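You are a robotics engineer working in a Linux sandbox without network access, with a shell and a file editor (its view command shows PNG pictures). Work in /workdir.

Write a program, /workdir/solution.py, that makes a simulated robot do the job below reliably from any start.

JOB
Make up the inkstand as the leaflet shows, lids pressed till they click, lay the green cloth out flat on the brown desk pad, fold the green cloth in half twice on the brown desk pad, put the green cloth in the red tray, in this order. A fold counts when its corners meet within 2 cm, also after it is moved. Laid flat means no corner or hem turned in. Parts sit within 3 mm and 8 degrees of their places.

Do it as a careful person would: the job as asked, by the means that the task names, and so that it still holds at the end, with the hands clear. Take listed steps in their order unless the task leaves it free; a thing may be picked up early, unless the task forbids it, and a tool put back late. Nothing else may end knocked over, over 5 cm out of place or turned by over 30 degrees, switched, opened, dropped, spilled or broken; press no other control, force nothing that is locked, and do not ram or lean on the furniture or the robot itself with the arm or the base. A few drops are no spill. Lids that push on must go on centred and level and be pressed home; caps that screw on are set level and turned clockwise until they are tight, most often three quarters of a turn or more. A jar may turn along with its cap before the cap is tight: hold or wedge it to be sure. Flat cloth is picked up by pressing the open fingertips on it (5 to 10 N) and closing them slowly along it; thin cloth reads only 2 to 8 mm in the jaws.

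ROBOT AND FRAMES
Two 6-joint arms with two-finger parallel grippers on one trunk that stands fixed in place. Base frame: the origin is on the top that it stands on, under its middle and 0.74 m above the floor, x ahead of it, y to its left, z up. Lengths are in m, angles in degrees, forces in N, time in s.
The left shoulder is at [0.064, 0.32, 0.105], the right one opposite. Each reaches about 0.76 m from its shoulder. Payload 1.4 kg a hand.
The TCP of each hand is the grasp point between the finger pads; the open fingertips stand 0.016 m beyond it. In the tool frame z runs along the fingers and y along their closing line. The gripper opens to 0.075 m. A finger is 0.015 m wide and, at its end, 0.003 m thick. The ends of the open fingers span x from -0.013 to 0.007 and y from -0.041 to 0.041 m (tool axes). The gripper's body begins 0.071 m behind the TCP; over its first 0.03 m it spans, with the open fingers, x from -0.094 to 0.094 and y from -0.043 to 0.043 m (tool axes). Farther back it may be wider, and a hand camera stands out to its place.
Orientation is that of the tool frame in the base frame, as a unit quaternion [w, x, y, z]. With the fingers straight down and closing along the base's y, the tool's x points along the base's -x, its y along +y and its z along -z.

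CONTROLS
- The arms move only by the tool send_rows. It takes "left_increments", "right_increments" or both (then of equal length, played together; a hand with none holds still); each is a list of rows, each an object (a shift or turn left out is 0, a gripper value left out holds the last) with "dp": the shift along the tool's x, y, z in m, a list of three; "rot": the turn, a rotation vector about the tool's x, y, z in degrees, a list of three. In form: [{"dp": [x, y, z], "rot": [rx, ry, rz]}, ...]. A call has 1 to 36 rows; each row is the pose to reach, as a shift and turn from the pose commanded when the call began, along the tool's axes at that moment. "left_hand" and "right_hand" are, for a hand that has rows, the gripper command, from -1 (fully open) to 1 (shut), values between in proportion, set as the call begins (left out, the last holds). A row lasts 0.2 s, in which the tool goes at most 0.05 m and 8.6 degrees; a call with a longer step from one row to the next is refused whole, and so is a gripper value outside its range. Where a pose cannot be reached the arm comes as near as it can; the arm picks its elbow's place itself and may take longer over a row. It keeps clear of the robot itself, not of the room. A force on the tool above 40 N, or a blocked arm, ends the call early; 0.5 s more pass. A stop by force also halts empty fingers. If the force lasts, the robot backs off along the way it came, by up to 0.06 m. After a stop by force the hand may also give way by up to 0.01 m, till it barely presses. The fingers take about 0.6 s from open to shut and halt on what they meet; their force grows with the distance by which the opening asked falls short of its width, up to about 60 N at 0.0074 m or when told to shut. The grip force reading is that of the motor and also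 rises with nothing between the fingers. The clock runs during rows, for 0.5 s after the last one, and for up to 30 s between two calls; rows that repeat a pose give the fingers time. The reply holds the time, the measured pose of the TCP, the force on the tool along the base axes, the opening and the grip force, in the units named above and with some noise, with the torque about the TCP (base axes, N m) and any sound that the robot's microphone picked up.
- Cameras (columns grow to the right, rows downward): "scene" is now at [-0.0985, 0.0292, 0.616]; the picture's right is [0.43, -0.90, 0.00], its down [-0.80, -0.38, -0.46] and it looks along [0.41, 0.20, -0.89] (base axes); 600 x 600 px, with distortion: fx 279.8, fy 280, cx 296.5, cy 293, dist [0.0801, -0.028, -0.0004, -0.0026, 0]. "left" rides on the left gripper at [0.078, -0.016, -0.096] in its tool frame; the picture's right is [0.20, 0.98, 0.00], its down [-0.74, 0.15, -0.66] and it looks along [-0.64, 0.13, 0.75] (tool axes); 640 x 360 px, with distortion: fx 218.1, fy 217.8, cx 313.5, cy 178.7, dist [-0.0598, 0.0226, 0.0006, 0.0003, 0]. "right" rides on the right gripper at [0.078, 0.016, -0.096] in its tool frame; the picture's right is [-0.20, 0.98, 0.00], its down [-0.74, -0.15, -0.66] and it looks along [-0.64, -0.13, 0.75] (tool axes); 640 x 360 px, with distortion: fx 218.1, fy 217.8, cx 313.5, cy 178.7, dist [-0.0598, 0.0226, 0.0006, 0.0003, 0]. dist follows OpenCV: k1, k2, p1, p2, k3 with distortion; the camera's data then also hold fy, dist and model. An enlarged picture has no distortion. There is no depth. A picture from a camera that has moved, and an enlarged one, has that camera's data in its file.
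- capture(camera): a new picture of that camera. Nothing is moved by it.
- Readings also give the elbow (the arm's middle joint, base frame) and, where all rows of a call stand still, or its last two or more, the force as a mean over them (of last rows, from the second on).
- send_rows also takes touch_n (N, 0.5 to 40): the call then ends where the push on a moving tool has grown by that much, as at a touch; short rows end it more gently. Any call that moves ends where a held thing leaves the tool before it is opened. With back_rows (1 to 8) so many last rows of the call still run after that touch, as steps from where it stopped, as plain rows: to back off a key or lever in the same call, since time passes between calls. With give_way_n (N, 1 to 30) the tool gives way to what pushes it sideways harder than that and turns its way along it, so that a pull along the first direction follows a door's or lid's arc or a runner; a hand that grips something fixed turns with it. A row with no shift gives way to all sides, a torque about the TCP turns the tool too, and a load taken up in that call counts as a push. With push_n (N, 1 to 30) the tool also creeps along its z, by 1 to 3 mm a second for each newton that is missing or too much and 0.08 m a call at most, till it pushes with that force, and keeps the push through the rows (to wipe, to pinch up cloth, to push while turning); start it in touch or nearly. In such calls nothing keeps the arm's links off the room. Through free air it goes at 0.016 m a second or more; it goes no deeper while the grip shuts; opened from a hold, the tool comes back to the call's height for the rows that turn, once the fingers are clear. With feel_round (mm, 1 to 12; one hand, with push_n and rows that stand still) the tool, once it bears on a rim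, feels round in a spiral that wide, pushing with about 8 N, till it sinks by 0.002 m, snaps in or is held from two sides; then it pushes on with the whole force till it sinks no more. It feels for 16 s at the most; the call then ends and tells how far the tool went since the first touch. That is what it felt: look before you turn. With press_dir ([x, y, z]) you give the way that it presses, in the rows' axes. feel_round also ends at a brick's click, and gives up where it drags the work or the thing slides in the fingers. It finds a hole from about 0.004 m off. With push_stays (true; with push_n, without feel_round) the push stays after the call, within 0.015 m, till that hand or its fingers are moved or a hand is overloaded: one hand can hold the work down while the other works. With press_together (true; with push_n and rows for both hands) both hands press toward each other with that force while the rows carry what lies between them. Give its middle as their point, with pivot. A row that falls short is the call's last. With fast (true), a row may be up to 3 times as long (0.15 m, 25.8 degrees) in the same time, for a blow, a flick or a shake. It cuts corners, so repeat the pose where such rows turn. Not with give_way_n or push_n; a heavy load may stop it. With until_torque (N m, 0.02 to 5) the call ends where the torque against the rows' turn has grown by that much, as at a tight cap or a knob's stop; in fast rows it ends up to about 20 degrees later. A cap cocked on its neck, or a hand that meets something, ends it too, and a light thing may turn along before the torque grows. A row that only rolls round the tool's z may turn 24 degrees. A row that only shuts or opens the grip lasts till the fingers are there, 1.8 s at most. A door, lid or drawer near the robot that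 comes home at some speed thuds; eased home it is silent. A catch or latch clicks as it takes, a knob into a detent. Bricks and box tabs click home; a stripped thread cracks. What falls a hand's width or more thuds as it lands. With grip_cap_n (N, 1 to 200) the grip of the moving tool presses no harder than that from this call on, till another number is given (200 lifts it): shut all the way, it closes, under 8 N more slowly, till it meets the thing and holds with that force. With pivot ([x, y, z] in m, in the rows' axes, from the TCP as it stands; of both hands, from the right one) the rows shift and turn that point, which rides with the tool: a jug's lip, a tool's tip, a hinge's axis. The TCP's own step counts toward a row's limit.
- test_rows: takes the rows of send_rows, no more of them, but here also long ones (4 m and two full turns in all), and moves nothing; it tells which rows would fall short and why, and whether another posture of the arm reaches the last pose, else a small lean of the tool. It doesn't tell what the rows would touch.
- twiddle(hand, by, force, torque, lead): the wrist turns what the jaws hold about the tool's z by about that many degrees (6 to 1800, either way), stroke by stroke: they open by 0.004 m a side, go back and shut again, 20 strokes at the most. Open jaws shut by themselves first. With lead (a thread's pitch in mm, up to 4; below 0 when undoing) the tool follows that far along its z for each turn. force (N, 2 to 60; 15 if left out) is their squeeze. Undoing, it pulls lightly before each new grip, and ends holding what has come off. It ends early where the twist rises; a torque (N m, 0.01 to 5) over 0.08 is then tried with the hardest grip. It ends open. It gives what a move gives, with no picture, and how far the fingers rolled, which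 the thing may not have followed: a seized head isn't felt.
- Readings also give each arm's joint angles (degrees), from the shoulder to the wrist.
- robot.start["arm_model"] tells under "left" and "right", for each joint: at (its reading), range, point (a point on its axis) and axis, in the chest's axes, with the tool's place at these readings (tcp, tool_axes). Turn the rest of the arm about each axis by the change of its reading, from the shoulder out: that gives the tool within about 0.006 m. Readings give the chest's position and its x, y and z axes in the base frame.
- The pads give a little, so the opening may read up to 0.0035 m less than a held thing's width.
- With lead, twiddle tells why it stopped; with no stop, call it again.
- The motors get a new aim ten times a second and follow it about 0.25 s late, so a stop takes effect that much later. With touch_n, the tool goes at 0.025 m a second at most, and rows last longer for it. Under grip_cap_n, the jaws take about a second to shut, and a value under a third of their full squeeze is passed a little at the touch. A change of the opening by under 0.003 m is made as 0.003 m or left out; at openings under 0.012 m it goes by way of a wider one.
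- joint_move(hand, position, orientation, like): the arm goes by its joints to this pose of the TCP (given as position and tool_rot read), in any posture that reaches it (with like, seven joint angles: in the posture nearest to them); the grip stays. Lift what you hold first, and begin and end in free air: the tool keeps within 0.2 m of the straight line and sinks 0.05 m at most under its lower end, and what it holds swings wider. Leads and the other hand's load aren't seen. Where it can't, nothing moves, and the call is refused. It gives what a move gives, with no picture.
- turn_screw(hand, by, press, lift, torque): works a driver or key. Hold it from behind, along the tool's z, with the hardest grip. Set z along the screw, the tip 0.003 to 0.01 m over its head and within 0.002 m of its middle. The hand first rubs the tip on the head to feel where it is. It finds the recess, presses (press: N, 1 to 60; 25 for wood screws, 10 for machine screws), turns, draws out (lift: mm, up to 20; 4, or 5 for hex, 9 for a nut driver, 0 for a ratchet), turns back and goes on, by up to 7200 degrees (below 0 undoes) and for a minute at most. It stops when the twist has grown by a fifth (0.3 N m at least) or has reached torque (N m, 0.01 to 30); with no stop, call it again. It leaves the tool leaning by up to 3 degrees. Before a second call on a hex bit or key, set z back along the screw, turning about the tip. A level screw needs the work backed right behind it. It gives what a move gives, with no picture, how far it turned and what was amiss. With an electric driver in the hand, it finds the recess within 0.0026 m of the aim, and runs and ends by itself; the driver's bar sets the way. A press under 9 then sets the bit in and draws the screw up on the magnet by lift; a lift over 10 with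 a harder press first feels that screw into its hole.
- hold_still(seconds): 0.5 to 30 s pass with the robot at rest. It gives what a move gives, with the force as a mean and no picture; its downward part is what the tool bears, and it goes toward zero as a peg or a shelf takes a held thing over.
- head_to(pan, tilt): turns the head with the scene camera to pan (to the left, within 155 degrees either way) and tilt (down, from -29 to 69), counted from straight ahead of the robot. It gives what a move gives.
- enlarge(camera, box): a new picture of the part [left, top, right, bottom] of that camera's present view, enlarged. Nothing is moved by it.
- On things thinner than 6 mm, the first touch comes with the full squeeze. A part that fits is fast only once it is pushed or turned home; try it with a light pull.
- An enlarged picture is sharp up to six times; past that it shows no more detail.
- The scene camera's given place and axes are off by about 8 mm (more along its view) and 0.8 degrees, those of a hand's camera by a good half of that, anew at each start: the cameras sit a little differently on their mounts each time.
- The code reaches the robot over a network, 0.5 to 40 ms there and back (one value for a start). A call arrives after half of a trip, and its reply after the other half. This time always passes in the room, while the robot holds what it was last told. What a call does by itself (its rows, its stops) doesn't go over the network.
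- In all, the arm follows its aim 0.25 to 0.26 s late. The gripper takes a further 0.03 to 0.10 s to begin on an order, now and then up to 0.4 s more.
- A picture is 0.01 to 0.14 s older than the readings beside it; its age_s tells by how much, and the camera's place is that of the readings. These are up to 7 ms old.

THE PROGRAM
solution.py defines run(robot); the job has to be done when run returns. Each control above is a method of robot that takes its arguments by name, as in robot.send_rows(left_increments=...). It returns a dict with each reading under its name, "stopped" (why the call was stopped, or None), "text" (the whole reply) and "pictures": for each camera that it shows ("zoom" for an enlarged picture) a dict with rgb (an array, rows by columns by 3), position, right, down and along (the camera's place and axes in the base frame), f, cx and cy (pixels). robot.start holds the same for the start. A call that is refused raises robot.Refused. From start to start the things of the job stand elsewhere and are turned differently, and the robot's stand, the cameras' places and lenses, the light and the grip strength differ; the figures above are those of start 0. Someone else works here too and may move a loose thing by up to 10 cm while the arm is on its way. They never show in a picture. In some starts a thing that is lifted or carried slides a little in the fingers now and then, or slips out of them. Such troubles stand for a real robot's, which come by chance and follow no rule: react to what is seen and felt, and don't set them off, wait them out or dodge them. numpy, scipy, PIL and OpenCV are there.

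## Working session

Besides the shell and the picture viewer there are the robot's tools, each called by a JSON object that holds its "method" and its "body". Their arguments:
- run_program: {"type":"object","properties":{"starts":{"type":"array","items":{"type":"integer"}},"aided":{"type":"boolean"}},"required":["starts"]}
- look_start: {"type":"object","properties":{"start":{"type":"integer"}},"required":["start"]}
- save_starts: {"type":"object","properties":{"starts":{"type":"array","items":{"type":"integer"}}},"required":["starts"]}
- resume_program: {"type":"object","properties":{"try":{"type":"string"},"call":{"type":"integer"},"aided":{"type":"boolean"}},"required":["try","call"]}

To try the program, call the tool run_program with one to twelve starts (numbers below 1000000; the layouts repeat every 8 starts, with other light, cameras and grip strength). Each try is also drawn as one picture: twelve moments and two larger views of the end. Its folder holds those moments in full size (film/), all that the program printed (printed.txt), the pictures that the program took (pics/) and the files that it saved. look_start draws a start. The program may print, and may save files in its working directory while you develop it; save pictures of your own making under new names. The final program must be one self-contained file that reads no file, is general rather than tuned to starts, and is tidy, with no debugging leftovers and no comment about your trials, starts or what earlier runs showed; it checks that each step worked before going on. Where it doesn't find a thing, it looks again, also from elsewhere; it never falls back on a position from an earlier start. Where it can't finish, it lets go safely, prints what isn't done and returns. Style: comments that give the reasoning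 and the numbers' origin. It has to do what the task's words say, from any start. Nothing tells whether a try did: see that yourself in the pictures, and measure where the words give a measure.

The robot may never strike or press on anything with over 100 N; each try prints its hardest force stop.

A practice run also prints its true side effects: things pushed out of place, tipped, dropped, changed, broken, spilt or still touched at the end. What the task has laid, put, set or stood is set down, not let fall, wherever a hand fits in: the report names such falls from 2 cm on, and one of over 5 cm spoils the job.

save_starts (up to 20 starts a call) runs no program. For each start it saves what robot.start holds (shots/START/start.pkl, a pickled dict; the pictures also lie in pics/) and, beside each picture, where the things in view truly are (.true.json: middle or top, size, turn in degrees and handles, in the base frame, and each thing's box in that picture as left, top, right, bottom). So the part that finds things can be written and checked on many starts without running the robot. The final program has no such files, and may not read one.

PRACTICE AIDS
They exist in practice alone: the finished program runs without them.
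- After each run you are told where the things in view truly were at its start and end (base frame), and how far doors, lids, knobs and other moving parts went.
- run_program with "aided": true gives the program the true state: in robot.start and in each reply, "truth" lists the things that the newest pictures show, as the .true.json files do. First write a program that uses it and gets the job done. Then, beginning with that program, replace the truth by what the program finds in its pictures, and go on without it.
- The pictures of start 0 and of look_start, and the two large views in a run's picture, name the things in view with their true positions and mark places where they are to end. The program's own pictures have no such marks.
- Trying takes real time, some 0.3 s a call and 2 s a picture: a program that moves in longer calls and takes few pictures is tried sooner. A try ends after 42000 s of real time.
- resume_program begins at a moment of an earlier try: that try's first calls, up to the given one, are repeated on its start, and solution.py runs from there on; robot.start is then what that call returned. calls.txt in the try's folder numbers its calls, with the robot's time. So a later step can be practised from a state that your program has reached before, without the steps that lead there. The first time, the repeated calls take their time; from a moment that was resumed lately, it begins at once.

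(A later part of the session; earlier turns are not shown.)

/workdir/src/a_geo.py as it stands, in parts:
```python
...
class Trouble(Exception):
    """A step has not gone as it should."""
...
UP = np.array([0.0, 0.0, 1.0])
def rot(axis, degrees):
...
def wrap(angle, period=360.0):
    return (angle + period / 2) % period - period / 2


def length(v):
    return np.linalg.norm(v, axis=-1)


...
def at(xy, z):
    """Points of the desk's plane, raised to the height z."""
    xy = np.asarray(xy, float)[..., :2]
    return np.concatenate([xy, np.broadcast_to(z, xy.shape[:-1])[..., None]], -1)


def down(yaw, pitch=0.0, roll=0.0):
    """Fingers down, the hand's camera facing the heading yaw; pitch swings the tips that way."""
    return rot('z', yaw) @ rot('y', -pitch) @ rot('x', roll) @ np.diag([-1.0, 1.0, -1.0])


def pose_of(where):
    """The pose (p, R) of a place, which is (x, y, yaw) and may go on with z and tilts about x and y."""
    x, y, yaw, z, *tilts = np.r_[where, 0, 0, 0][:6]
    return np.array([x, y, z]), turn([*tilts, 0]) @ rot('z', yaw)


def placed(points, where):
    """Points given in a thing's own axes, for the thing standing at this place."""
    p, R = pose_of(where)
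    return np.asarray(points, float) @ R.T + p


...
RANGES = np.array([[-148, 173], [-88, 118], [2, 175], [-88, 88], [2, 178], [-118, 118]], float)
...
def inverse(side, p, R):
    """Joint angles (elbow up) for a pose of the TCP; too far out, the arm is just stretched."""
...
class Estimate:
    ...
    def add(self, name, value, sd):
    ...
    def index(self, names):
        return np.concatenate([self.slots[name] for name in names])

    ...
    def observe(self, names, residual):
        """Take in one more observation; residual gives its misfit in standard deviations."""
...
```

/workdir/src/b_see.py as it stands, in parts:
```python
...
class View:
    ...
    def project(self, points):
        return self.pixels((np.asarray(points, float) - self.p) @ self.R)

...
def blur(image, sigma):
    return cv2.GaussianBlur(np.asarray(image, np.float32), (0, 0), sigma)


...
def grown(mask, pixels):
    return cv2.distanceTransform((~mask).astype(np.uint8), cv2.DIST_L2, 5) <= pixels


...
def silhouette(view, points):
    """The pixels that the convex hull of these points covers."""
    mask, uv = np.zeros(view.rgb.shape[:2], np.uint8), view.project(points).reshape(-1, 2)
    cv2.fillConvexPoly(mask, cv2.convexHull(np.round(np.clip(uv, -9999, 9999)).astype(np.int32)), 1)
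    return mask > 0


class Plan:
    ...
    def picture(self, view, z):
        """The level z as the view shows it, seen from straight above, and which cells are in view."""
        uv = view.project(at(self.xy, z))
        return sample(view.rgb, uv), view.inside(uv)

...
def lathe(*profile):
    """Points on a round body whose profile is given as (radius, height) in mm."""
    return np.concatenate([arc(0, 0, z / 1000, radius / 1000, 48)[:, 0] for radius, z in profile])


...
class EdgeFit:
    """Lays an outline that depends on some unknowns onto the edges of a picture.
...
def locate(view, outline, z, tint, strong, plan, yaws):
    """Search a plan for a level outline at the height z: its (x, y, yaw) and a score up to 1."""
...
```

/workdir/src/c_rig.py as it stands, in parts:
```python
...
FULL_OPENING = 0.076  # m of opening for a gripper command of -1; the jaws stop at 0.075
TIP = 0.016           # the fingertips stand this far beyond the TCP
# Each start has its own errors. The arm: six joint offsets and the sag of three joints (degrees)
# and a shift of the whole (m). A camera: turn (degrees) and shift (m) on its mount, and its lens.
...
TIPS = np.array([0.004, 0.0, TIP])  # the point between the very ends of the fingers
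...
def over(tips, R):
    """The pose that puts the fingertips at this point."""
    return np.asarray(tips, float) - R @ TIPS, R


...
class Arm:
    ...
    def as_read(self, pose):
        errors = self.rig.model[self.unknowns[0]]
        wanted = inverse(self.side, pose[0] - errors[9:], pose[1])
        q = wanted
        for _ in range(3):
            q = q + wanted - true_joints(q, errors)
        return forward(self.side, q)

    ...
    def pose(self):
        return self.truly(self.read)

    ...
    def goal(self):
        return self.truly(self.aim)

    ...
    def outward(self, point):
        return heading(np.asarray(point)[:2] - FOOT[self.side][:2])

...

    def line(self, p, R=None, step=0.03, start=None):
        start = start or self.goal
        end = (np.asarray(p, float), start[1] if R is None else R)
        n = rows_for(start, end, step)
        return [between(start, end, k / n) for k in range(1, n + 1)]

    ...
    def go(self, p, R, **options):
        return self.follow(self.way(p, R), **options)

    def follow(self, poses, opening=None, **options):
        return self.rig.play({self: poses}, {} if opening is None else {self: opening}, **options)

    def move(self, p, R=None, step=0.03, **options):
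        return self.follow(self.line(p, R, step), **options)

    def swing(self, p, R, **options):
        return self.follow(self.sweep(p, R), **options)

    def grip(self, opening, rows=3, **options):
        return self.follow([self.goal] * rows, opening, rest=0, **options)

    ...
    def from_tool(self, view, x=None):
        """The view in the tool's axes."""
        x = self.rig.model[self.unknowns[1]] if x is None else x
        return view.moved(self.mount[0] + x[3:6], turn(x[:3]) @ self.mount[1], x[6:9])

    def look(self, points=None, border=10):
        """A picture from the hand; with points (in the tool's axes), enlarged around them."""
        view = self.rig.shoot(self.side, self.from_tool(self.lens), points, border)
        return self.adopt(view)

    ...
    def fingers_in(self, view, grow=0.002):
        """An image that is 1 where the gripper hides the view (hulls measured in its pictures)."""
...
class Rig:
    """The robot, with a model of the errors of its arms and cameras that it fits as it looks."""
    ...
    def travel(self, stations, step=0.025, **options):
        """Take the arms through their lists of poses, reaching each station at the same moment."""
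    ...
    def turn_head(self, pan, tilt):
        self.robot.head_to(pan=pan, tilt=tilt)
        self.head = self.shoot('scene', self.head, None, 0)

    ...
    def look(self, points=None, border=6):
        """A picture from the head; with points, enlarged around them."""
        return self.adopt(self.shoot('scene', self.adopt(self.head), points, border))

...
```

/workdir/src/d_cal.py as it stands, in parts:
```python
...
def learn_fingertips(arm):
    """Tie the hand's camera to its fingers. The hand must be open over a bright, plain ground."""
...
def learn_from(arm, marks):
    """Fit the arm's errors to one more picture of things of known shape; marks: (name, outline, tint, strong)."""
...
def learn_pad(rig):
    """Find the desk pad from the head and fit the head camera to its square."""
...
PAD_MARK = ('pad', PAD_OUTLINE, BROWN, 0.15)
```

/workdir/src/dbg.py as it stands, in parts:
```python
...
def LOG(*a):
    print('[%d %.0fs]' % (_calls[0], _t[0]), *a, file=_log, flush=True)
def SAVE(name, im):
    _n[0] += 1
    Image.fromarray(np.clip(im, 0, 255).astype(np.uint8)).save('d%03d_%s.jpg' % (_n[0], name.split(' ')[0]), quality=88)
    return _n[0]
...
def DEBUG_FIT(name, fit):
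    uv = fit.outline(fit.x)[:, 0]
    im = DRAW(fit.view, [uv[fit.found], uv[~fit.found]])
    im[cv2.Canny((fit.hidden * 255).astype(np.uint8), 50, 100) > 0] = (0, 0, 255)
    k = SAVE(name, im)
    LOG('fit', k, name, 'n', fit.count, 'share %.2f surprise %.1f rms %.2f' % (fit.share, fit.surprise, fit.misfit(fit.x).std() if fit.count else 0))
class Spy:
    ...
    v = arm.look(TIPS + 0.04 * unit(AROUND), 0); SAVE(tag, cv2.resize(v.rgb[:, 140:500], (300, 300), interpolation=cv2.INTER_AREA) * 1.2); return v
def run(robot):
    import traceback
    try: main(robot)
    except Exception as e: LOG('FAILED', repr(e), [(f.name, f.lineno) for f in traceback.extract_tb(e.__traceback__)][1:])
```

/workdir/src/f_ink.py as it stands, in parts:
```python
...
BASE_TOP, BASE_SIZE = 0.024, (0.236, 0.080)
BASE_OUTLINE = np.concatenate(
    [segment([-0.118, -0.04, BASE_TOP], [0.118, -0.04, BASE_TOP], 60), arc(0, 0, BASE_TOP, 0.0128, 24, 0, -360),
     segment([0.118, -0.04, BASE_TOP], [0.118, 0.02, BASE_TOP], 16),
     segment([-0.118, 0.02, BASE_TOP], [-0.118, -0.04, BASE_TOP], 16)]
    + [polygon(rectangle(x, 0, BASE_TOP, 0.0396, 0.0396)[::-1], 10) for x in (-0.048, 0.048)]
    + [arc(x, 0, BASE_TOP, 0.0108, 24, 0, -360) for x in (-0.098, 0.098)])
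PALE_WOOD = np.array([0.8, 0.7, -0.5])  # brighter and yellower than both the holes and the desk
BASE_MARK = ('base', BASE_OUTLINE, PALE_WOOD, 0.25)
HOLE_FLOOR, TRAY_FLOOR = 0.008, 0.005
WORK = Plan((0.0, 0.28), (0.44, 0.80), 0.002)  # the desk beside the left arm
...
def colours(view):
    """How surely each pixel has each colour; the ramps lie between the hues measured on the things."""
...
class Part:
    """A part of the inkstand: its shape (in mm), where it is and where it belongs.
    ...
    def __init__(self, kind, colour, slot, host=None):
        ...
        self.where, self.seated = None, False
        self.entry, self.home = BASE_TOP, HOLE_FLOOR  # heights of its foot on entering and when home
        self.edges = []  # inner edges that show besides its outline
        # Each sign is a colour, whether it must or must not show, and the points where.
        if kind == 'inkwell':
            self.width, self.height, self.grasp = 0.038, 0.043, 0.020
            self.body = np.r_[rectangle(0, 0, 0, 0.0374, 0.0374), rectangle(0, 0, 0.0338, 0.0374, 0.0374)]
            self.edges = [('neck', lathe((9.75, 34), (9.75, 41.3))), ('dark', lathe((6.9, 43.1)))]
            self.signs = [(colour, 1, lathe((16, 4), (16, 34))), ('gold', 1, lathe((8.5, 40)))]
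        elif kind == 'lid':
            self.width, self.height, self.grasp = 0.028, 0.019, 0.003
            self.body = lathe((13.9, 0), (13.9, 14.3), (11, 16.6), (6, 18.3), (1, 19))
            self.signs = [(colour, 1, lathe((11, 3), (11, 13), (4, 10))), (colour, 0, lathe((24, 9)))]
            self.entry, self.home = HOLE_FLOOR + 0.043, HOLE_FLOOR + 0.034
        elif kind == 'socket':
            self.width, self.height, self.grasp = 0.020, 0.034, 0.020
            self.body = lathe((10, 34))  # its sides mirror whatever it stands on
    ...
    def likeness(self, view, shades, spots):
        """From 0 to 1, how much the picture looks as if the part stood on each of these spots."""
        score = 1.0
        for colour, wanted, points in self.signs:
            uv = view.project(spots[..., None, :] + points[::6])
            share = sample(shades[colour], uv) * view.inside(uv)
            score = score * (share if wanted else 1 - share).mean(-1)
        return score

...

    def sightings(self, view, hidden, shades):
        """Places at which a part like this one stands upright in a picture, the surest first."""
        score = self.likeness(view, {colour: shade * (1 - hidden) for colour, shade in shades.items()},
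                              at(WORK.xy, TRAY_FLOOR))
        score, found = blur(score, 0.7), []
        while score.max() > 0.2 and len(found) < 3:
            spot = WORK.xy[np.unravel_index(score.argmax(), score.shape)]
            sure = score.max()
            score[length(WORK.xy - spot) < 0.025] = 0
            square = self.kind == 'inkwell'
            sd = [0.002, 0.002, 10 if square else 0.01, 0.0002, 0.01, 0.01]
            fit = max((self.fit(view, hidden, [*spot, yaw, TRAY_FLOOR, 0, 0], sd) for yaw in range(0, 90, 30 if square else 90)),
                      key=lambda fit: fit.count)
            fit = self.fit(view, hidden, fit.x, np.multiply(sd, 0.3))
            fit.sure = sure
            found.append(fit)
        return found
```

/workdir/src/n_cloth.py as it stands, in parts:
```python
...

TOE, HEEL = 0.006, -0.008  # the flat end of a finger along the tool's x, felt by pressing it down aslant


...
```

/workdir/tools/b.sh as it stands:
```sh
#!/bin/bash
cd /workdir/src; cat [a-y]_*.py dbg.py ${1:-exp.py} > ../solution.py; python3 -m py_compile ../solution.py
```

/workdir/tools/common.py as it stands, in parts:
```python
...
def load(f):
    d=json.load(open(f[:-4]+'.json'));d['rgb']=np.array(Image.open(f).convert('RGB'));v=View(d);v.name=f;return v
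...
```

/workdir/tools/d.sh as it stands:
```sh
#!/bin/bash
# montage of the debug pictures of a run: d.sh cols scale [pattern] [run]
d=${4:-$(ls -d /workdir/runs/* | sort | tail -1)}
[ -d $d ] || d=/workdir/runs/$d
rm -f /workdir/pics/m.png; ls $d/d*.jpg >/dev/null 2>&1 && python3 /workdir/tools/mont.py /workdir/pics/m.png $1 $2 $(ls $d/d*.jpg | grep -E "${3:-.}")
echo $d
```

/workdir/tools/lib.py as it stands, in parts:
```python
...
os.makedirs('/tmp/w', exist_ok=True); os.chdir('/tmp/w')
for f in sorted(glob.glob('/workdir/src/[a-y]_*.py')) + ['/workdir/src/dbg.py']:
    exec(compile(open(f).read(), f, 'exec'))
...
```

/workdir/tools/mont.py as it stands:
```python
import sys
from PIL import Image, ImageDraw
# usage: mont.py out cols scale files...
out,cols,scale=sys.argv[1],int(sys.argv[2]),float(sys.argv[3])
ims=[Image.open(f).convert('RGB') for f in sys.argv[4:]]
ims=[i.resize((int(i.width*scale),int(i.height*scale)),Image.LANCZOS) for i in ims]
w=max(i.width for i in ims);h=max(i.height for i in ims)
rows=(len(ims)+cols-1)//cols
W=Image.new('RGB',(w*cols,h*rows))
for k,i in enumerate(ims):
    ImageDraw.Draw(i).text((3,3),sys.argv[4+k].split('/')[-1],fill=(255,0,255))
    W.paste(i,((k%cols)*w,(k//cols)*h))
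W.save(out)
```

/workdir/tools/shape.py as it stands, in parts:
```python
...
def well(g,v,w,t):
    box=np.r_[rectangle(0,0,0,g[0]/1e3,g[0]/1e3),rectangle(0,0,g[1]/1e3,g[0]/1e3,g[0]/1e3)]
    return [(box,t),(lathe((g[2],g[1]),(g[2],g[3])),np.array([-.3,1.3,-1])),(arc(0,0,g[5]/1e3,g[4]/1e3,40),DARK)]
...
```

```bash
cd /workdir && python3 - <<'E'
s=open('src/f_ink.py').read()
s=s.replace("""[(colour, 1, lathe((16, 4), (16, 34))), ('gold', 1, lathe((8.5, 40)))]""","""[(colour, 1, lathe((16, 4), (16, 30))), (colour, 0, lathe((5, 41))), (colour, 0, lathe((42, 17)))]""")
s=s.replace("score = score * (share if wanted else 1 - share).mean(-1)","score = score * (share.mean(-1) ** 2 if wanted else 1 - share.mean(-1))")
s=s[:s.index('    def sightings')]+'''    def sightings(self, view, hidden):
        """Fits of parts like this one that stand upright in a picture."""
        shades = {colour: shade * (1 - hidden) for colour, shade in colours(view).items()}
        score, found = blur(self.likeness(view, shades, at(WORK.xy, TRAY_FLOOR)), 0.7), []
        square = self.kind == 'inkwell'
        sd = np.array([0.002, 0.002, 10 if square else 0.01, 0.0002, 0.01, 0.01])
        for _ in range(3):
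            spot, sure = WORK.xy[np.unravel_index(score.argmax(), score.shape)], score.max()
            if sure < 0.15:
                break
            score[length(WORK.xy - spot) < 0.025] = 0
            fit = max((self.fit(view, hidden, [*spot, yaw, TRAY_FLOOR, 0, 0], sd) for yaw in ((0, 30, 60) if square else (0,))),
                      key=lambda fit: fit.count)
            fit = self.fit(view, hidden, fit.x, sd * 0.5)
            if fit.share > 0.45: LOG('   sight', self.name, fit.x[:3], 'sure %.2f share %.2f found %.2f' % (sure, fit.share, fit.found.mean()), ERR(self, fit.x))
            if fit.share > 0.62 and fit.found.mean() > 0.45:
                found.append(fit)
        return found
'''
open('src/f_ink.py','w').write(s)
s=open('src/dbg.py').read()
s=s.replace("def run(robot):","""TN = {'inkwell': 'inkwell', 'lid': 'inkwell lid', 'socket': 'pen socket', 'shaker': 'sand shaker', 'pen': 'desk pen'}
def ERR(part, where):
    c = placed([0, 0, part.height / 2], where); ts = TRUTH.get(TN[part.kind])
    if not ts: return ''
    t = min(ts, key=lambda t: length(t['centre'] - c))
    return 'err %s tilt %s' % (((c - t['centre']) * 1000).round(1), t.get('tilt')) + (' yaw %.1f' % wrap(where[2] - t['yaw'], 90) if part.kind == 'inkwell' else '')
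def run(robot):""")
open('src/dbg.py','w').write(s)
E
cat > src/g_ink.py <<'E'


# ----------------------------------------------------- inkstand: assembly

# Places (x, y, yaw) from which the hand looks over the desk, as high as it gets with its fingers down.
LOOKOUTS = [(0.33, 0.54, 0), (0.25, 0.55, 0), (0.10, 0.55, 0), (0.30, 0.56, 90), (0.28, 0.44, 90),
            (0.15, 0.68, 10), (0.12, 0.50, 90), (0.33, 0.42, -30), (0.25, 0.65, 45)]
LOOKOUT_HEIGHT = 0.17


def leaflet_parts():
    """The parts in the leaflet's order. With the rail behind, it has blue on the left and red on the right."""
    wells = [Part('inkwell', 'red', 0.048), Part('inkwell', 'blue', -0.048)]
    sockets = [Part('socket', 'steel', 0.098), Part('socket', 'steel', -0.098)]
    lids = [Part('lid', 'gold', well.slot, well) for well in wells]
    pens = [Part('pen', colour, socket.slot, socket) for colour, socket in zip(('red', 'blue'), sockets)]
    return wells + lids + sockets + [Part('shaker', 'copper', 0.0)] + pens


class Inkstand:
    """Makes up the inkstand with the left arm, the only one that reaches it."""

    def __init__(self, rig):
        self.rig, self.arm, self.parts, self.base = rig, rig.left, leaflet_parts(), None

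    def note(self, part, where):
        part.where = where
        self.rig.obstacles.pop(part, None)
        if where is not None:
            self.rig.obstacles[part] = part.balls(where)

    def seat(self, part, z):
        return np.r_[placed([part.slot, 0, 0], self.base)[:2], self.base[2], z, 0, 0]

    def fit_base(self, view, hidden, where, sd):
        for part in self.parts:
            if part.seated:
                cover = placed(placed(part.body, (part.slot, 0, 0, part.home)), where)
                hidden = np.maximum(hidden, grown(silhouette(view, np.r_[cover, at(cover, BASE_TOP)]), 4))
        return EdgeFit(view, lambda x: view.project(placed(BASE_OUTLINE, x)), np.r_[where[:3], 0, 0, 0],
                       np.diag(np.square([sd, sd, sd * 400, 0.0007, 0.25, 0.25])), PALE_WOOD, hidden, 0.25)

    def sight_base(self, view, hidden):
        where, score = locate(view, BASE_OUTLINE, BASE_TOP, PALE_WOOD, 0.25, WORK, np.arange(0, 360, 2.0))
        fit = max((self.fit_base(view, hidden, where + [0, 0, flip], 0.002) for flip in (0, 180)), key=lambda fit: fit.count)
        DEBUG_FIT('base %.2f' % score, fit)
        if fit.count > 90 and fit.share > 0.75:
            self.base = fit.x

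    def sight_parts(self, view, hidden, name):
        """Note where the loose parts of this name stand; returns those that the picture shows."""
        loose, seen = [part for part in self.parts if part.name == name and not part.seated], []
        for fit in loose[0].sightings(view, hidden):
            on_base = self.base is not None and (np.abs((fit.x[:2] - self.base[:2]) @ rot('z', self.base[2])[:2, :2]) < np.divide(BASE_SIZE, 2)).all()
            if loose and not on_base:
                part = min(loose, key=lambda part: 0.015 if part.where is None else length(part.where[:2] - fit.x[:2]))
                self.note(part, fit.x)
                loose.remove(part)
                seen.append(part)
        return seen

    def survey(self):
        """Look around until the base and all loose parts are found."""
        for x, y, yaw in LOOKOUTS:
            missing = {part.name for part in self.parts if part.where is None}
            if not missing and self.base is not None:
                return
            self.arm.go([x, y, LOOKOUT_HEIGHT], down(yaw), opening=FULL_OPENING)
            view = self.arm.look()
            hidden = self.arm.fingers_in(view)
            if self.base is None:
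                self.sight_base(view, hidden)
            for name in sorted(missing):
                self.sight_parts(view, hidden, name)

    def gripping(self, part, where, yaw, pitch, rise=0.0):
        """The hand's pose on a part, with the lower corners of its fingers at the part's grasp height."""
        R = down(yaw, pitch)
        low = min((R @ [x, 0, TIP])[2] for x in (HEEL, TOE))
        z = where[3] + part.grasp
        return at(where[:2] - (R @ [-0.001, 0, 0.008])[:2], z - low + rise), R

    def plan(self, part):
        """The hand's pitch and its yaws at the tray and at the base that leave the most room at both."""
        arm, seat, opening = self.arm, self.seat(part, part.home), part.width + 0.016
        hidden = {key: self.rig.obstacles.pop(key) for key in (part, part.host) if key in self.rig.obstacles}

        def comfort(where, yaw, pitch):
            ease = min(arm.ease(self.gripping(part, where, yaw, pitch, rise), (), opening) for rise in (0, 0.035, 0.07))
            return min(ease, 1.5) - (wrap(yaw - arm.outward(where)) / 200) ** 2 - (pitch / 35) ** 2

        options = []
        for pitch in range(-15, 36, 5):
            if part.kind == 'inkwell':
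                twist = wrap(seat[2] - part.where[2], 90)
                pairs = [(yaw, yaw + twist) for yaw in part.where[2] + np.arange(0, 360, 90)]
            else:
                pairs = [[max(arm.outward(where) + np.arange(-100, 101, 10), key=lambda yaw: comfort(where, yaw, pitch))
                          for where in (part.where, seat)]]
            options += [(min(comfort(part.where, a, pitch), comfort(seat, b, pitch)), pitch, a, b) for a, b in pairs]
        self.rig.obstacles.update(hidden)
        LOG('plan', part.name, np.round(max(options), 2))
        if max(options)[0] < -0.5:
            raise Trouble('the hand cannot get at the %s' % part.name)
        return max(options)[1:]

    def pick(self, part):
        arm = self.arm
        for _ in range(4):
            self.survey()
            if part.where is None:
                break
            before, (self.pitch, yaw, self.yaw) = part.where, self.plan(part)
            arm.go(*self.gripping(part, before, yaw, self.pitch, 0.07), opening=part.width + 0.016)
            view = arm.look()
            if part not in self.sight_parts(view, arm.fingers_in(view), part.name):
                SAVE('unseen', view.rgb)
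                self.note(part, None)
            elif length(part.where[:2] - before[:2]) < 0.008:
                yaw += wrap(part.where[2] - before[2], 90)
                arm.move(*self.gripping(part, part.where, yaw, self.pitch), 0.015)
                arm.grip(0.0, 6, grip_cap_n=45)
                (p, R), (foot, _) = arm.pose, pose_of(part.where)
                # The part's frame in the tool's axes, turned so that its x runs along the fingers' faces.
                self.held = (R.T @ (foot - p) * [1, 0, 1], R.T @ rot('z', yaw))
                LOG('picked', part.name, arm.width, self.held[0] * 1000, (arm.pose[0] - arm.goal[0]) * 1000)
                self.note(part, None)
                balls = part.balls()
                arm.load = np.c_[balls[:, :3] @ self.held[1].T + self.held[0], balls[:, 3]]
                arm.move(arm.goal[0] + 0.07 * UP, step=0.015)
                return
        raise Trouble('the %s is not to be found' % part.name)

    def check_hold(self, part):
        """Measure how the part sits in the fingers."""
        arm, (p, R) = self.arm, self.held
        view = arm.look(np.r_[part.body, at(part.body, 0), at(part.body, part.height)] @ R.T + p, 8)
        fit = part.fit(arm.from_tool(view), arm.fingers_in(view, 0.001), np.zeros(6), [0.001, 0.0005, 0.5, 0.0007, 0.3, 0.7], self.held)
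        DEBUG_FIT('held', fit)
        shift, twist = pose_of(fit.x)
        LOG('held', (fit.x * [1000, 1000, 1, 1000, 1, 1]).round(2))
        self.held = (p + R @ shift, R @ twist)

    def bearing(self, part, z):
        """The hand's pose that puts the held part upright over its seat, with its foot at the height z."""
        yaw = self.base[2] + 90 * round((self.yaw - self.base[2]) / 90) if part.kind == 'inkwell' else self.yaw
        R = rot('z', yaw) @ self.held[1].T
        return placed([part.slot, 0, part.entry], self.base) + (z - part.entry) * UP - R @ self.held[0], R

    def foot(self):
        p, R = self.arm.pose
        return p + R @ self.held[0]

    def place(self, part):
        arm = self.arm
        arm.go(*self.bearing(part, 0.075))
        arm.move(*self.bearing(part, part.entry + 0.012), 0.015)
        self.check_hold(part)
        view = arm.look()
        body = np.r_[part.body, at(part.body, 0)] @ self.held[1].T + self.held[0]
        fit = self.fit_base(view, np.maximum(arm.fingers_in(view), grown(silhouette(arm.from_tool(view), body), 4)), self.base, 0.002)
        DEBUG_FIT('seat', fit)
        LOG('base', ((fit.x - self.base) * [1000, 1000, 1, 1000, 1, 1]).round(2))
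        self.base = fit.x
        def off(tag, r): LOG(tag, ((self.foot() - placed([part.slot, 0, part.entry], self.base)) * 1000).round(1), arm.force, arm.width)
        off('hover', arm.move(*self.bearing(part, part.entry + 0.003), 0.004))
        off('enter', arm.move(*self.bearing(part, part.entry - 0.004), 0.002, free=False))
        for _ in range(3):
            off('push', arm.follow([arm.goal] * 8, rest=0, push_n=28 if part.kind == 'lid' else 8, press_dir=(arm.aim[1].T @ -UP).tolist()))
        z = self.foot()[2]
        arm.follow([(arm.goal[0] + UP * 0.002, arm.goal[1])] * 4, part.width + 0.012, rest=0)
        arm.load = arm.load[:0]
        arm.move(*self.bearing(part, 0.08), 0.015)
        part.seated = True
        self.note(part, self.seat(part, z))
        SAVE('after', arm.look().rgb)
        LOG('placed', part.name, 'z %.4f' % z, ERR(part, part.where))
E
cat > src/exp.py <<'E'
def main(robot):
    rig = Rig(Spy(robot)); L, R = rig.left, rig.right
    rig.turn_head(30, 60); learn_pad(rig)
    rig.model.observe(['pad'], lambda x: (x - [0.2, 0.215, 0]) / [1e-4, 1e-4, 0.01])
    L.swing([0.10, 0.56, 0.26], down(165, 35, -25)); SAVE('leaf', L.look().rgb)
    L.swing([0.16, 0.58, 0.20], down(70, 30))
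    L.swing([0.36, 0.33, 0.20], down(0, 25))
    L.swing([0.32, 0.31, 0.05], down(0)); LOG(learn_fingertips(L))
    for p, o in [([0.33, 0.28, 0.13], (-85, 0)), ([0.18, 0.10, 0.15], (-100, 10)), ([0.31, 0.12, 0.14], (-45, 5)), ([0.31, 0.30, 0.16], (30, 0))]:
        L.swing(p, down(*o)); learn_from(L, [PAD_MARK])
    ink = Inkstand(rig); ink.survey()
    rig.model.add('base', ink.base[:3], [0.005, 0.005, 1.5])
    for u, z, yaw, pitch in [(0.0, 0.09, -60, 0), (0.02, 0.08, 0, 0), (-0.01, 0.10, 50, 0), (0.08, 0.09, 0, 12)]:
        L.go(placed([u, 0, z], ink.base), down(L.outward(ink.base) + yaw, pitch)); learn_from(L, [BASE_MARK])
    ink.base = np.r_[rig.model['base'], 0, 0, 0]
    for part in ink.parts:
        ink.pick(part); ink.place(part)
E
python3 - <<'E'
s=open('/workdir/src/n_cloth.py').read()
l="TOE, HEEL = 0.006, -0.008  # the flat end of a finger along the tool's x, felt by pressing it down aslant\n"
open('/workdir/src/n_cloth.py','w').write(s.replace(l+"\n\n",""))
s=open('/workdir/src/c_rig.py').read()
open('/workdir/src/c_rig.py','w').write(s.replace("# Each start has its own",l+"# Each start has its own"))
E
tools/b.sh
```

```text
(no output)
```

{"method": "run_program", "body": {"starts": [0], "aided": true}}

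```text
start 0: the program ran to its end; ended at 34 s after 23 calls; force stops 0; side effects: none; picture: runs/044_start0/film.png
truly, at the start (base frame, m): inkstand base middle [0.11, 0.538, 0.015], turned 94.0 degrees; inkwell middle [0.278, 0.631, 0.027], turned 97.0 degrees; pen socket middle [0.375, 0.525, 0.022], turned 92.0 degrees; desk pen middle [0.355, 0.474, 0.066], turned 92.0 degrees; inkwell middle [0.35, 0.634, 0.027], turned 88.0 degrees; pen socket middle [0.259, 0.522, 0.022], turned 92.0 degrees; desk pen middle [0.283, 0.471, 0.066], turned 92.0 degrees; sand shaker middle [0.317, 0.524, 0.028], turned 92.0 degrees; inkwell lid middle [0.351, 0.574, 0.015], turned 92.0 degrees; inkwell lid middle [0.279, 0.571, 0.015], turned 92.0 degrees; green cloth middle [0.185, 0.217, 0.025], its own corners [[0.276, 0.157, 0.006], [0.256, 0.236, 0.001], [0.128, 0.3, 0.001], [0.152, 0.144, 0.001]], 18% lying open; brown desk pad top [0.2, 0.215, 0.0], turned 90.0 degrees; red tray inside top [0.235, -0.137, 0.005], turned 90.0 degrees; inkstand leaflet middle [-0.139, 0.569, 0.133], turned 78.0 degrees; red tray middle [0.235, -0.137, 0.011], turned 90.0 degrees; inkstand parts tray middle [0.316, 0.558, 0.019], turned 92.0 degrees
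truly, at the end (base frame, m): inkstand base middle [0.11, 0.538, 0.015], turned 94.0 degrees; inkwell middle [0.278, 0.631, 0.027], turned 97.0 degrees; pen socket middle [0.375, 0.525, 0.022], turned 92.0 degrees; desk pen middle [0.355, 0.474, 0.066], turned 92.0 degrees; inkwell middle [0.35, 0.634, 0.027], turned 88.0 degrees; pen socket middle [0.259, 0.522, 0.022], turned 92.0 degrees; desk pen middle [0.283, 0.471, 0.066], turned 92.0 degrees; sand shaker middle [0.317, 0.524, 0.028], turned 92.0 degrees; inkwell lid middle [0.351, 0.574, 0.015], turned 92.0 degrees; inkwell lid middle [0.279, 0.571, 0.015], turned 92.0 degrees; green cloth middle [0.185, 0.217, 0.025], its own corners [[0.276, 0.157, 0.006], [0.256, 0.236, 0.001], [0.128, 0.3, 0.001], [0.152, 0.144, 0.001]], 18% lying open; brown desk pad top [0.2, 0.215, 0.0], turned 90.0 degrees; red tray inside top [0.235, -0.137, 0.005], turned 90.0 degrees; inkstand parts tray middle [0.316, 0.558, 0.019], turned 92.0 degrees; red tray middle [0.235, -0.137, 0.011], turned 90.0 degrees
```

```bash
cd /workdir && d=$(tools/d.sh 6 0.5 'held|seat|after|unseen|base'); cut -c1-200 $d/log.txt | grep -v 'fit.*learn'
```

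```text
[4 1s] fit 1 pad 0.81 n 245 share 0.88 surprise 0.9 rms 0.05
[14 20s] True
[23 34s]    >> send_rows ['left hand out of reach, approached as far as the arm can: row 2 (row 2: joint 4 at its end (1 is at the shoulder); short by 0.02 m and 3.0 degrees)']
[23 34s] FAILED Trouble('a pose was out of reach') [('main', 1719), ('survey', 1089), ('go', 664), ('follow', 667), ('play', 758)]Traceback (most recent call last):
  File "/workdir/tools/mont.py", line 7, in <module>
    w=max(i.width for i in ims);h=max(i.height for i in ims)
ValueError: max() iterable argument is empty
```

View /workdir/pics/m.png

```text
The path /workdir/pics/m.png does not exist. Please provide a valid path.
```

```bash
cd /workdir && python3 - <<'E'
s=open('src/c_rig.py').read()
s=s.replace('''    def line(self, p, R=None''','''    def raised(self, pose, rise):
        """A pose this much higher. The wrist cannot keep the fingers down up there, so they may lean out."""
        tips, out = pose[0] + pose[1] @ TIPS + rise * UP, self.outward(pose[0])
        for tilt in range(0, 60, 2):
            high = over(tips, rot('z', out) @ rot('y', -tilt) @ rot('z', -out) @ pose[1])
            if inverse(self.side, *self.as_read(high))[3] < RANGES[3, 1] - 4:
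                break
        return high

    def line(self, p, R=None''')
open('src/c_rig.py','w').write(s)
s=open('src/g_ink.py').read()
s=s.replace("self.arm.go([x, y, LOOKOUT_HEIGHT], down(yaw), opening","self.arm.go(*self.arm.raised((at([x, y], 0.0), down(yaw)), LOOKOUT_HEIGHT), opening")
s=s.replace("for rise in (0, 0.035, 0.07))","for rise in (0, 0.025, 0.05))")
s=s.replace("arm.go(*self.gripping(part, before, yaw, self.pitch, 0.07), opening","arm.go(*arm.raised(self.gripping(part, before, yaw, self.pitch), 0.072), opening")
s=s.replace("arm.move(arm.goal[0] + 0.07 * UP, step=0.015)","self.rig.travel({arm: [arm.raised(arm.goal, rise) for rise in (0.04, 0.07)]}, 0.015)")
s=s.replace("arm.go(*self.bearing(part, 0.075))","arm.go(*arm.raised(self.bearing(part, 0.0), 0.075))")
s=s.replace("arm.move(*self.bearing(part, 0.08), 0.015)","self.rig.travel({arm: [arm.raised(arm.goal, rise) for rise in (0.04, 0.072)]}, 0.015)")
open('src/g_ink.py','w').write(s)
E
tools/b.sh
```

```text
(no output)
```

{"method": "run_program", "body": {"starts": [0], "aided": true}}

```text
start 0: the program ran to its end; ended at 243 s after 145 calls; force stops 0; side effects: none; picture: runs/045_start0/film.png
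truly, at the start (base frame, m): inkstand base middle [0.11, 0.538, 0.015], turned 94.0 degrees; inkwell middle [0.278, 0.631, 0.027], turned 97.0 degrees; pen socket middle [0.375, 0.525, 0.022], turned 92.0 degrees; desk pen middle [0.355, 0.474, 0.066], turned 92.0 degrees; inkwell middle [0.35, 0.634, 0.027], turned 88.0 degrees; pen socket middle [0.259, 0.522, 0.022], turned 92.0 degrees; desk pen middle [0.283, 0.471, 0.066], turned 92.0 degrees; sand shaker middle [0.317, 0.524, 0.028], turned 92.0 degrees; inkwell lid middle [0.351, 0.574, 0.015], turned 92.0 degrees; inkwell lid middle [0.279, 0.571, 0.015], turned 92.0 degrees; green cloth middle [0.185, 0.217, 0.025], its own corners [[0.276, 0.157, 0.006], [0.256, 0.236, 0.001], [0.128, 0.3, 0.001], [0.152, 0.144, 0.001]], 18% lying open; brown desk pad top [0.2, 0.215, 0.0], turned 90.0 degrees; red tray inside top [0.235, -0.137, 0.005], turned 90.0 degrees; inkstand leaflet middle [-0.139, 0.569, 0.133], turned 78.0 degrees; red tray middle [0.235, -0.137, 0.011], turned 90.0 degrees; inkstand parts tray middle [0.316, 0.558, 0.019], turned 92.0 degrees
truly, at the end (base frame, m): inkstand base middle [0.11, 0.538, 0.015], turned 94.0 degrees; inkwell middle [0.113, 0.491, 0.034], turned 94.0 degrees; pen socket middle [0.105, 0.637, 0.029], turned 129.0 degrees; desk pen middle [0.355, 0.474, 0.066], turned 92.0 degrees; inkwell middle [0.108, 0.586, 0.034], turned 94.0 degrees; pen socket middle [0.259, 0.522, 0.022], turned 92.0 degrees; desk pen middle [0.283, 0.471, 0.066], turned 92.0 degrees; sand shaker middle [0.317, 0.524, 0.028], turned 92.0 degrees; inkwell lid middle [0.113, 0.491, 0.056], turned 163.0 degrees; inkwell lid middle [0.108, 0.586, 0.056], turned 159.0 degrees; green cloth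 middle [0.185, 0.217, 0.025], its own corners [[0.276, 0.157, 0.006], [0.256, 0.236, 0.001], [0.128, 0.3, 0.001], [0.152, 0.144, 0.001]], 18% lying open; brown desk pad top [0.2, 0.215, 0.0], turned 90.0 degrees; red tray inside top [0.235, -0.137, 0.005], turned 90.0 degrees; inkstand parts tray middle [0.316, 0.558, 0.019], turned 92.0 degrees; red tray middle [0.235, -0.137, 0.011], turned 90.0 degrees; inkstand leaflet middle [-0.139, 0.569, 0.133], turned 78.0 degrees
```

```bash
cd /workdir && d=$(tools/d.sh 6 0.5 'held|seat|after|unseen|base'); cut -c1-200 $d/log.txt | grep -v 'fit.*learn'
```

```text
[4 1s] fit 1 pad 0.81 n 245 share 0.88 surprise 0.9 rms 0.05
[14 20s] True
[24 35s] fit 7 base 0.34 n 91 share 0.37 surprise 2.0 rms 0.19
[24 35s]    sight blue inkwell [0.2774 0.6329 6.0272] sure 0.61 share 0.90 found 0.90 err [-0.6  1.9 -0.6] tilt 0 yaw -1.0
[24 35s]    sight blue pen [ 0.3551  0.4735 -0.    ] sure 0.78 share 0.79 found 0.79 err [ 0.1 -0.5  0. ] tilt 0
[24 35s]    sight gold lid [0.2788 0.5726 0.    ] sure 0.79 share 1.00 found 1.00 err [-0.2  1.6 -0.5] tilt 0
[24 35s]    sight gold lid [ 0.3509  0.5747 -0.    ] sure 0.77 share 1.00 found 1.00 err [-0.1  0.7 -0.5] tilt 0
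[24 35s]    sight red inkwell [ 0.3497  0.635  -3.0187] sure 0.50 share 0.95 found 0.95 err [-0.3  1.  -0.5] tilt 0 yaw -1.0
[24 35s]    sight red pen [0.2824 0.4713 0.    ] sure 0.80 share 0.72 found 0.65 err [-0.6  0.3  0. ] tilt 0
[24 35s]    sight steel socket [ 0.374  0.526 -0.   ] sure 0.28 share 1.00 found 1.00 err [-1.   1.  -0.1] tilt 0
[26 40s] fit 8 base 0.38 n 75 share 0.31 surprise 3.6 rms 0.34
[26 40s]    sight copper shaker [0.3157 0.5245 0.    ] sure 0.29 share 1.00 found 1.00 err [-1.3  0.5 -0.6] tilt 0
[26 40s]    sight steel socket [0.2585 0.5225 0.    ] sure 0.39 share 1.00 found 1.00 err [-0.5  0.5 -0.1] tilt 0
[26 40s]    sight steel socket [ 0.3734  0.5261 -0.    ] sure 0.23 share 1.00 found 1.00 err [-1.6  1.1 -0.1] tilt 0
[28 44s] fit 9 base 0.95 n 244 share 1.00 surprise 2.1 rms 0.13
[36 55s] plan red inkwell [ 1.28 15.   86.98 93.5 ]
[38 58s]    sight red inkwell [ 0.3457  0.6355 -2.6309] sure 0.56 share 0.54 found 0.54 err [-4.3  1.5 -0.3] tilt 0 yaw -0.6
[40 62s]    sight red inkwell [ 0.3475  0.6335 86.752 ] sure 0.54 share 0.95 found 0.95 err [-2.5 -0.5 -0.6] tilt 0 yaw -1.2
[40 62s] plan red inkwell [  1.17  15.   356.75 363.5 ]
[42 64s]    sight red inkwell [ 0.3475  0.6345 -2.6691] sure 0.66 share 0.99 found 0.99 err [-2.5  0.5 -0.6] tilt 0 yaw -0.7
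[44 68s] picked red inkwell 0.0374 [ 7.2602 -0.     37.2267] [0.4188 0.5732 0.8262]
[48 74s] fit 15 held n 96 share 0.73 surprise 1.5 rms 0.38
[48 74s] held [-0.01 -0.14 -0.48 -0.1  -0.25 -0.55]
[49 74s] fit 16 seat n 195 share 1.00 surprise 1.7 rms 0.13
[49 74s] base [ 0.    1.4  -0.03 -0.08  0.36  0.14]
[50 76s] hover [-0.2 -0.3  3.8] [-0.6 -0.1 -0.2] 0.0374
[51 78s] enter [ 0.5 -0.3 -4.3] [-0.4 -2.3 -1.8] 0.0374
[52 80s] push [  0.5  -0.6 -12.3] [-0.2  2.4  7.2] 0.0374
[53 82s] push [  0.9  -0.5 -12.4] [-0.4  0.9  7.3] 0.0374
[54 84s] push [  0.9  -0.5 -12.4] [-0.7  0.8  7.3] 0.0374
[57 88s] placed red inkwell z 0.0118 err [-0.9  0.6 -0.7] tilt 0 yaw -0.5
[57 88s] plan blue inkwell [ 1.38 10.   96.03 93.47]
[59 92s]    sight blue inkwell [0.2752 0.6317 6.2691] sure 0.62 share 1.00 found 1.00 err [-2.8  0.7 -0.6] tilt 0 yaw -0.7
[61 96s] picked blue inkwell 0.0374 [ 4.9327 -0.     37.0606] [-1.5912  0.7036  0.5605]
[65 102s] fit 18 held n 96 share 0.74 surprise 2.4 rms 0.44
[65 102s] held [ 1.9   0.1  -0.14  0.25  0.28 -0.76]
[66 102s] fit 19 seat n 88 share 0.95 surprise 1.6 rms 0.16
[66 102s] base [ 0.06 -0.34 -0.01 -0.59 -0.05 -0.17]
[67 103s] hover [-1.  -0.3  4.3] [ 0.5 -0.4 -0.6] 0.0374
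[68 105s] enter [-0.4 -0.2 -3. ] [-0.4 -0.3  0.6] 0.0374
[69 107s] push [ -0.8  -0.1 -11.3] [0.8 1.6 9.2] 0.0374
[70 109s] push [ -0.8  -0.1 -11.3] [0.1 0.9 8.4] 0.0374
[71 112s] push [ -0.7  -0.1 -11.3] [0.6 0.9 8.8] 0.0374
[74 115s] placed blue inkwell z 0.0118 err [-1.   0.4 -0.7] tilt 0 yaw -0.5
[74 115s] plan gold lid [ 1.44  5.   11.24 80.84]
[76 120s]    sight gold lid [0.2773 0.5718 0.    ] sure 0.71 share 1.00 found 1.00 err [-1.7  0.8 -0.5] tilt 0
[76 120s]    sight gold lid [ 0.349   0.5736 -0.    ] sure 0.57 share 1.00 found 0.65 err [-2.  -0.4 -0.5] tilt 0
[78 124s] picked gold lid 0.0266 [ 1.4194 -0.     19.326 ] [ 1.3354  0.6112 -0.0878]
[82 130s] fit 21 held n 20 share 0.77 surprise 0.7 rms 0.29
[82 130s] held [ 0.65  0.1  -0.05  0.13 -0.03  0.09]
[83 130s] fit 22 seat n 55 share 1.00 surprise 0.8 rms 0.07
[83 130s] base [-1.08  0.12 -0.07  0.24 -0.31  0.04]
[84 132s] hover [0.3 0.2 2.7] [-0.8 -0.5  0.8] 0.0266
[85 134s] enter [ 0.5  0.  -2.7] [0.4 3.2 8.2] 0.0266
[86 136s]    >> send_rows ['heard: snap']
[86 136s] push [ 0.1 -2.4 -8.5] [ 1.3  0.9 25.8] 0.0266
[87 138s] push [ -0.4  -2.2 -11.1] [-0.1  0.  26. ] 0.0266
[88 140s] push [ -0.3  -2.6 -12.5] [ 0.5  1.3 27.5] 0.0266
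[91 143s] placed gold lid z 0.0381 err [-2.8  0.4 -8.4] tilt 0
[91 143s] plan gold lid [ 1.44  5.    3.44 75.06]
[93 148s]    sight gold lid [ 0.3486  0.5752 -0.    ] sure 0.69 share 1.00 found 1.00 err [-2.4  1.2 -0.5] tilt 0
[95 152s] picked gold lid 0.0268 [-1.5632  0.     19.9386] [ 0.3039  0.0848 -1.4783]
[99 159s] fit 24 held n 18 share 0.69 surprise 1.7 rms 0.37
[99 159s] held [ 0.36  0.01 -0.06  0.22 -0.17  1.08]
[100 159s] fit 25 seat n 77 share 1.00 surprise 1.5 rms 0.09
[100 159s] base [ 0.89  0.21  0.19 -0.29  0.22  0.03]
[101 160s] hover [-0.3 -0.   1.7] [-0.3  2.4  0.1] 0.0268
[102 162s] enter [ 0.4  0.3 -3.3] [-0.6  1.8 11. ] 0.0268
[103 164s]    >> send_rows ['heard: snap']
[103 164s] push [-0.6 -2.3 -8.4] [-1.1  0.8 24.5] 0.0268
[104 166s] push [-0.8 -2.4 -8.9] [-0.5  0.7 28.4] 0.0268
[105 168s] push [-0.8 -2.4 -8.9] [ 0.3  2.1 27.8] 0.0268
[108 172s] placed gold lid z 0.0412 err [-1.1 -0.2 -5.3] tilt 0
[108 172s] plan steel socket [ 1.42 10.   45.82 82.76]
[110 176s]    sight steel socket [0.257  0.5236 0.    ] sure 0.60 share 0.88 found 0.80 err [-2.   1.6  0. ] tilt 0
[110 176s]    sight steel socket [0.3719 0.5269 0.    ] sure 0.52 share 1.00 found 1.00 err [-3.1  1.9 -0.2] tilt 0
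[112 180s] picked steel socket 0.0189 [ 5.1272 -0.     35.7715] [ 0.0498  1.5468 -0.6865]
[116 186s] fit 27 held n 63 share 0.84 surprise 1.5 rms 0.29
[116 186s] held [-0.37 -0.29  0.01  0.55 -0.19  0.54]
[117 186s] fit 28 seat n 41 share 0.95 surprise 0.9 rms 0.09
[117 186s] base [-1.44  0.35 -0.24  1.01 -0.18 -0.04]
[118 188s] hover [ 0.4 -1.3  3.9] [0.3 1.  0. ] 0.0189
[119 190s] enter [ 0.3 -1.5 -2.7] [0.5 0.5 1. ] 0.0189
[120 192s] push [  0.1  -1.7 -11. ] [0.3 0.  9.2] 0.0189
[121 194s] push [  0.1  -1.7 -11. ] [ 0.3 -0.3  9.2] 0.0189
[122 196s] push [  0.1  -1.7 -11. ] [-0.3  0.6  9. ] 0.0189
[125 200s] placed steel socket z 0.0134 err [-3.3 -0.1  1.4] tilt 0
[125 200s] plan steel socket [  1.27  -5.   138.62  89.36]
[127 204s]    sight steel socket [0.2589 0.5215 0.    ] sure 0.40 share 0.50 found 0.50 err [-0.1 -0.5 -0. ] tilt 0
[127 204s]    sight steel socket [ 0.0958  0.6431 -0.    ] sure 0.16 share 1.00 found 1.00 err [-9.2  6.1 -7. ] tilt 0
[131 210s]    sight steel socket [0.2566 0.522  0.    ] sure 0.43 share 1.00 found 1.00 err [-2.4 -0.  -0.1] tilt 0
[131 210s] plan steel socket [  1.27  -5.   138.47  89.36]
[133 217s]    sight steel socket [0.2584 0.5221 0.    ] sure 0.47 share 0.50 found 0.50 err [-0.6  0.1 -0. ] tilt 0
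[133 217s]    sight steel socket [ 0.0947  0.6436 -0.    ] sure 0.16 share 1.00 found 1.00 err [-10.3   6.6  -7. ] tilt 0
[137 224s]    sight steel socket [0.2566 0.5221 0.    ] sure 0.42 share 1.00 found 1.00 err [-2.4  0.1 -0.1] tilt 0
[137 224s] plan steel socket [  1.27  -5.   138.49  89.36]
[139 230s]    sight steel socket [0.2582 0.5223 0.    ] sure 0.47 share 0.50 found 0.50 err [-0.8  0.3 -0.1] tilt 0
[139 230s]    sight steel socket [ 0.0947  0.6436 -0.    ] sure 0.16 share 1.00 found 1.00 err [-10.3   6.6  -7. ] tilt 0
[143 237s]    sight steel socket [0.2564 0.5222 0.    ] sure 0.44 share 1.00 found 1.00 err [-2.6  0.2 -0.1] tilt 0
[143 237s] plan steel socket [  1.27  -5.   138.52  89.36]
[145 243s]    sight steel socket [ 0.258   0.5224 -0.    ] sure 0.44 share 0.52 found 0.52 err [-1.   0.4 -0. ] tilt 0
[145 243s]    sight steel socket [ 0.0939  0.6438 -0.    ] sure 0.19 share 1.00 found 1.00 err [-11.1   6.8  -7. ] tilt 0
[145 243s] FAILED Trouble('the steel socket is not to be found') [('main', 1734), ('pick', 1162)]
```

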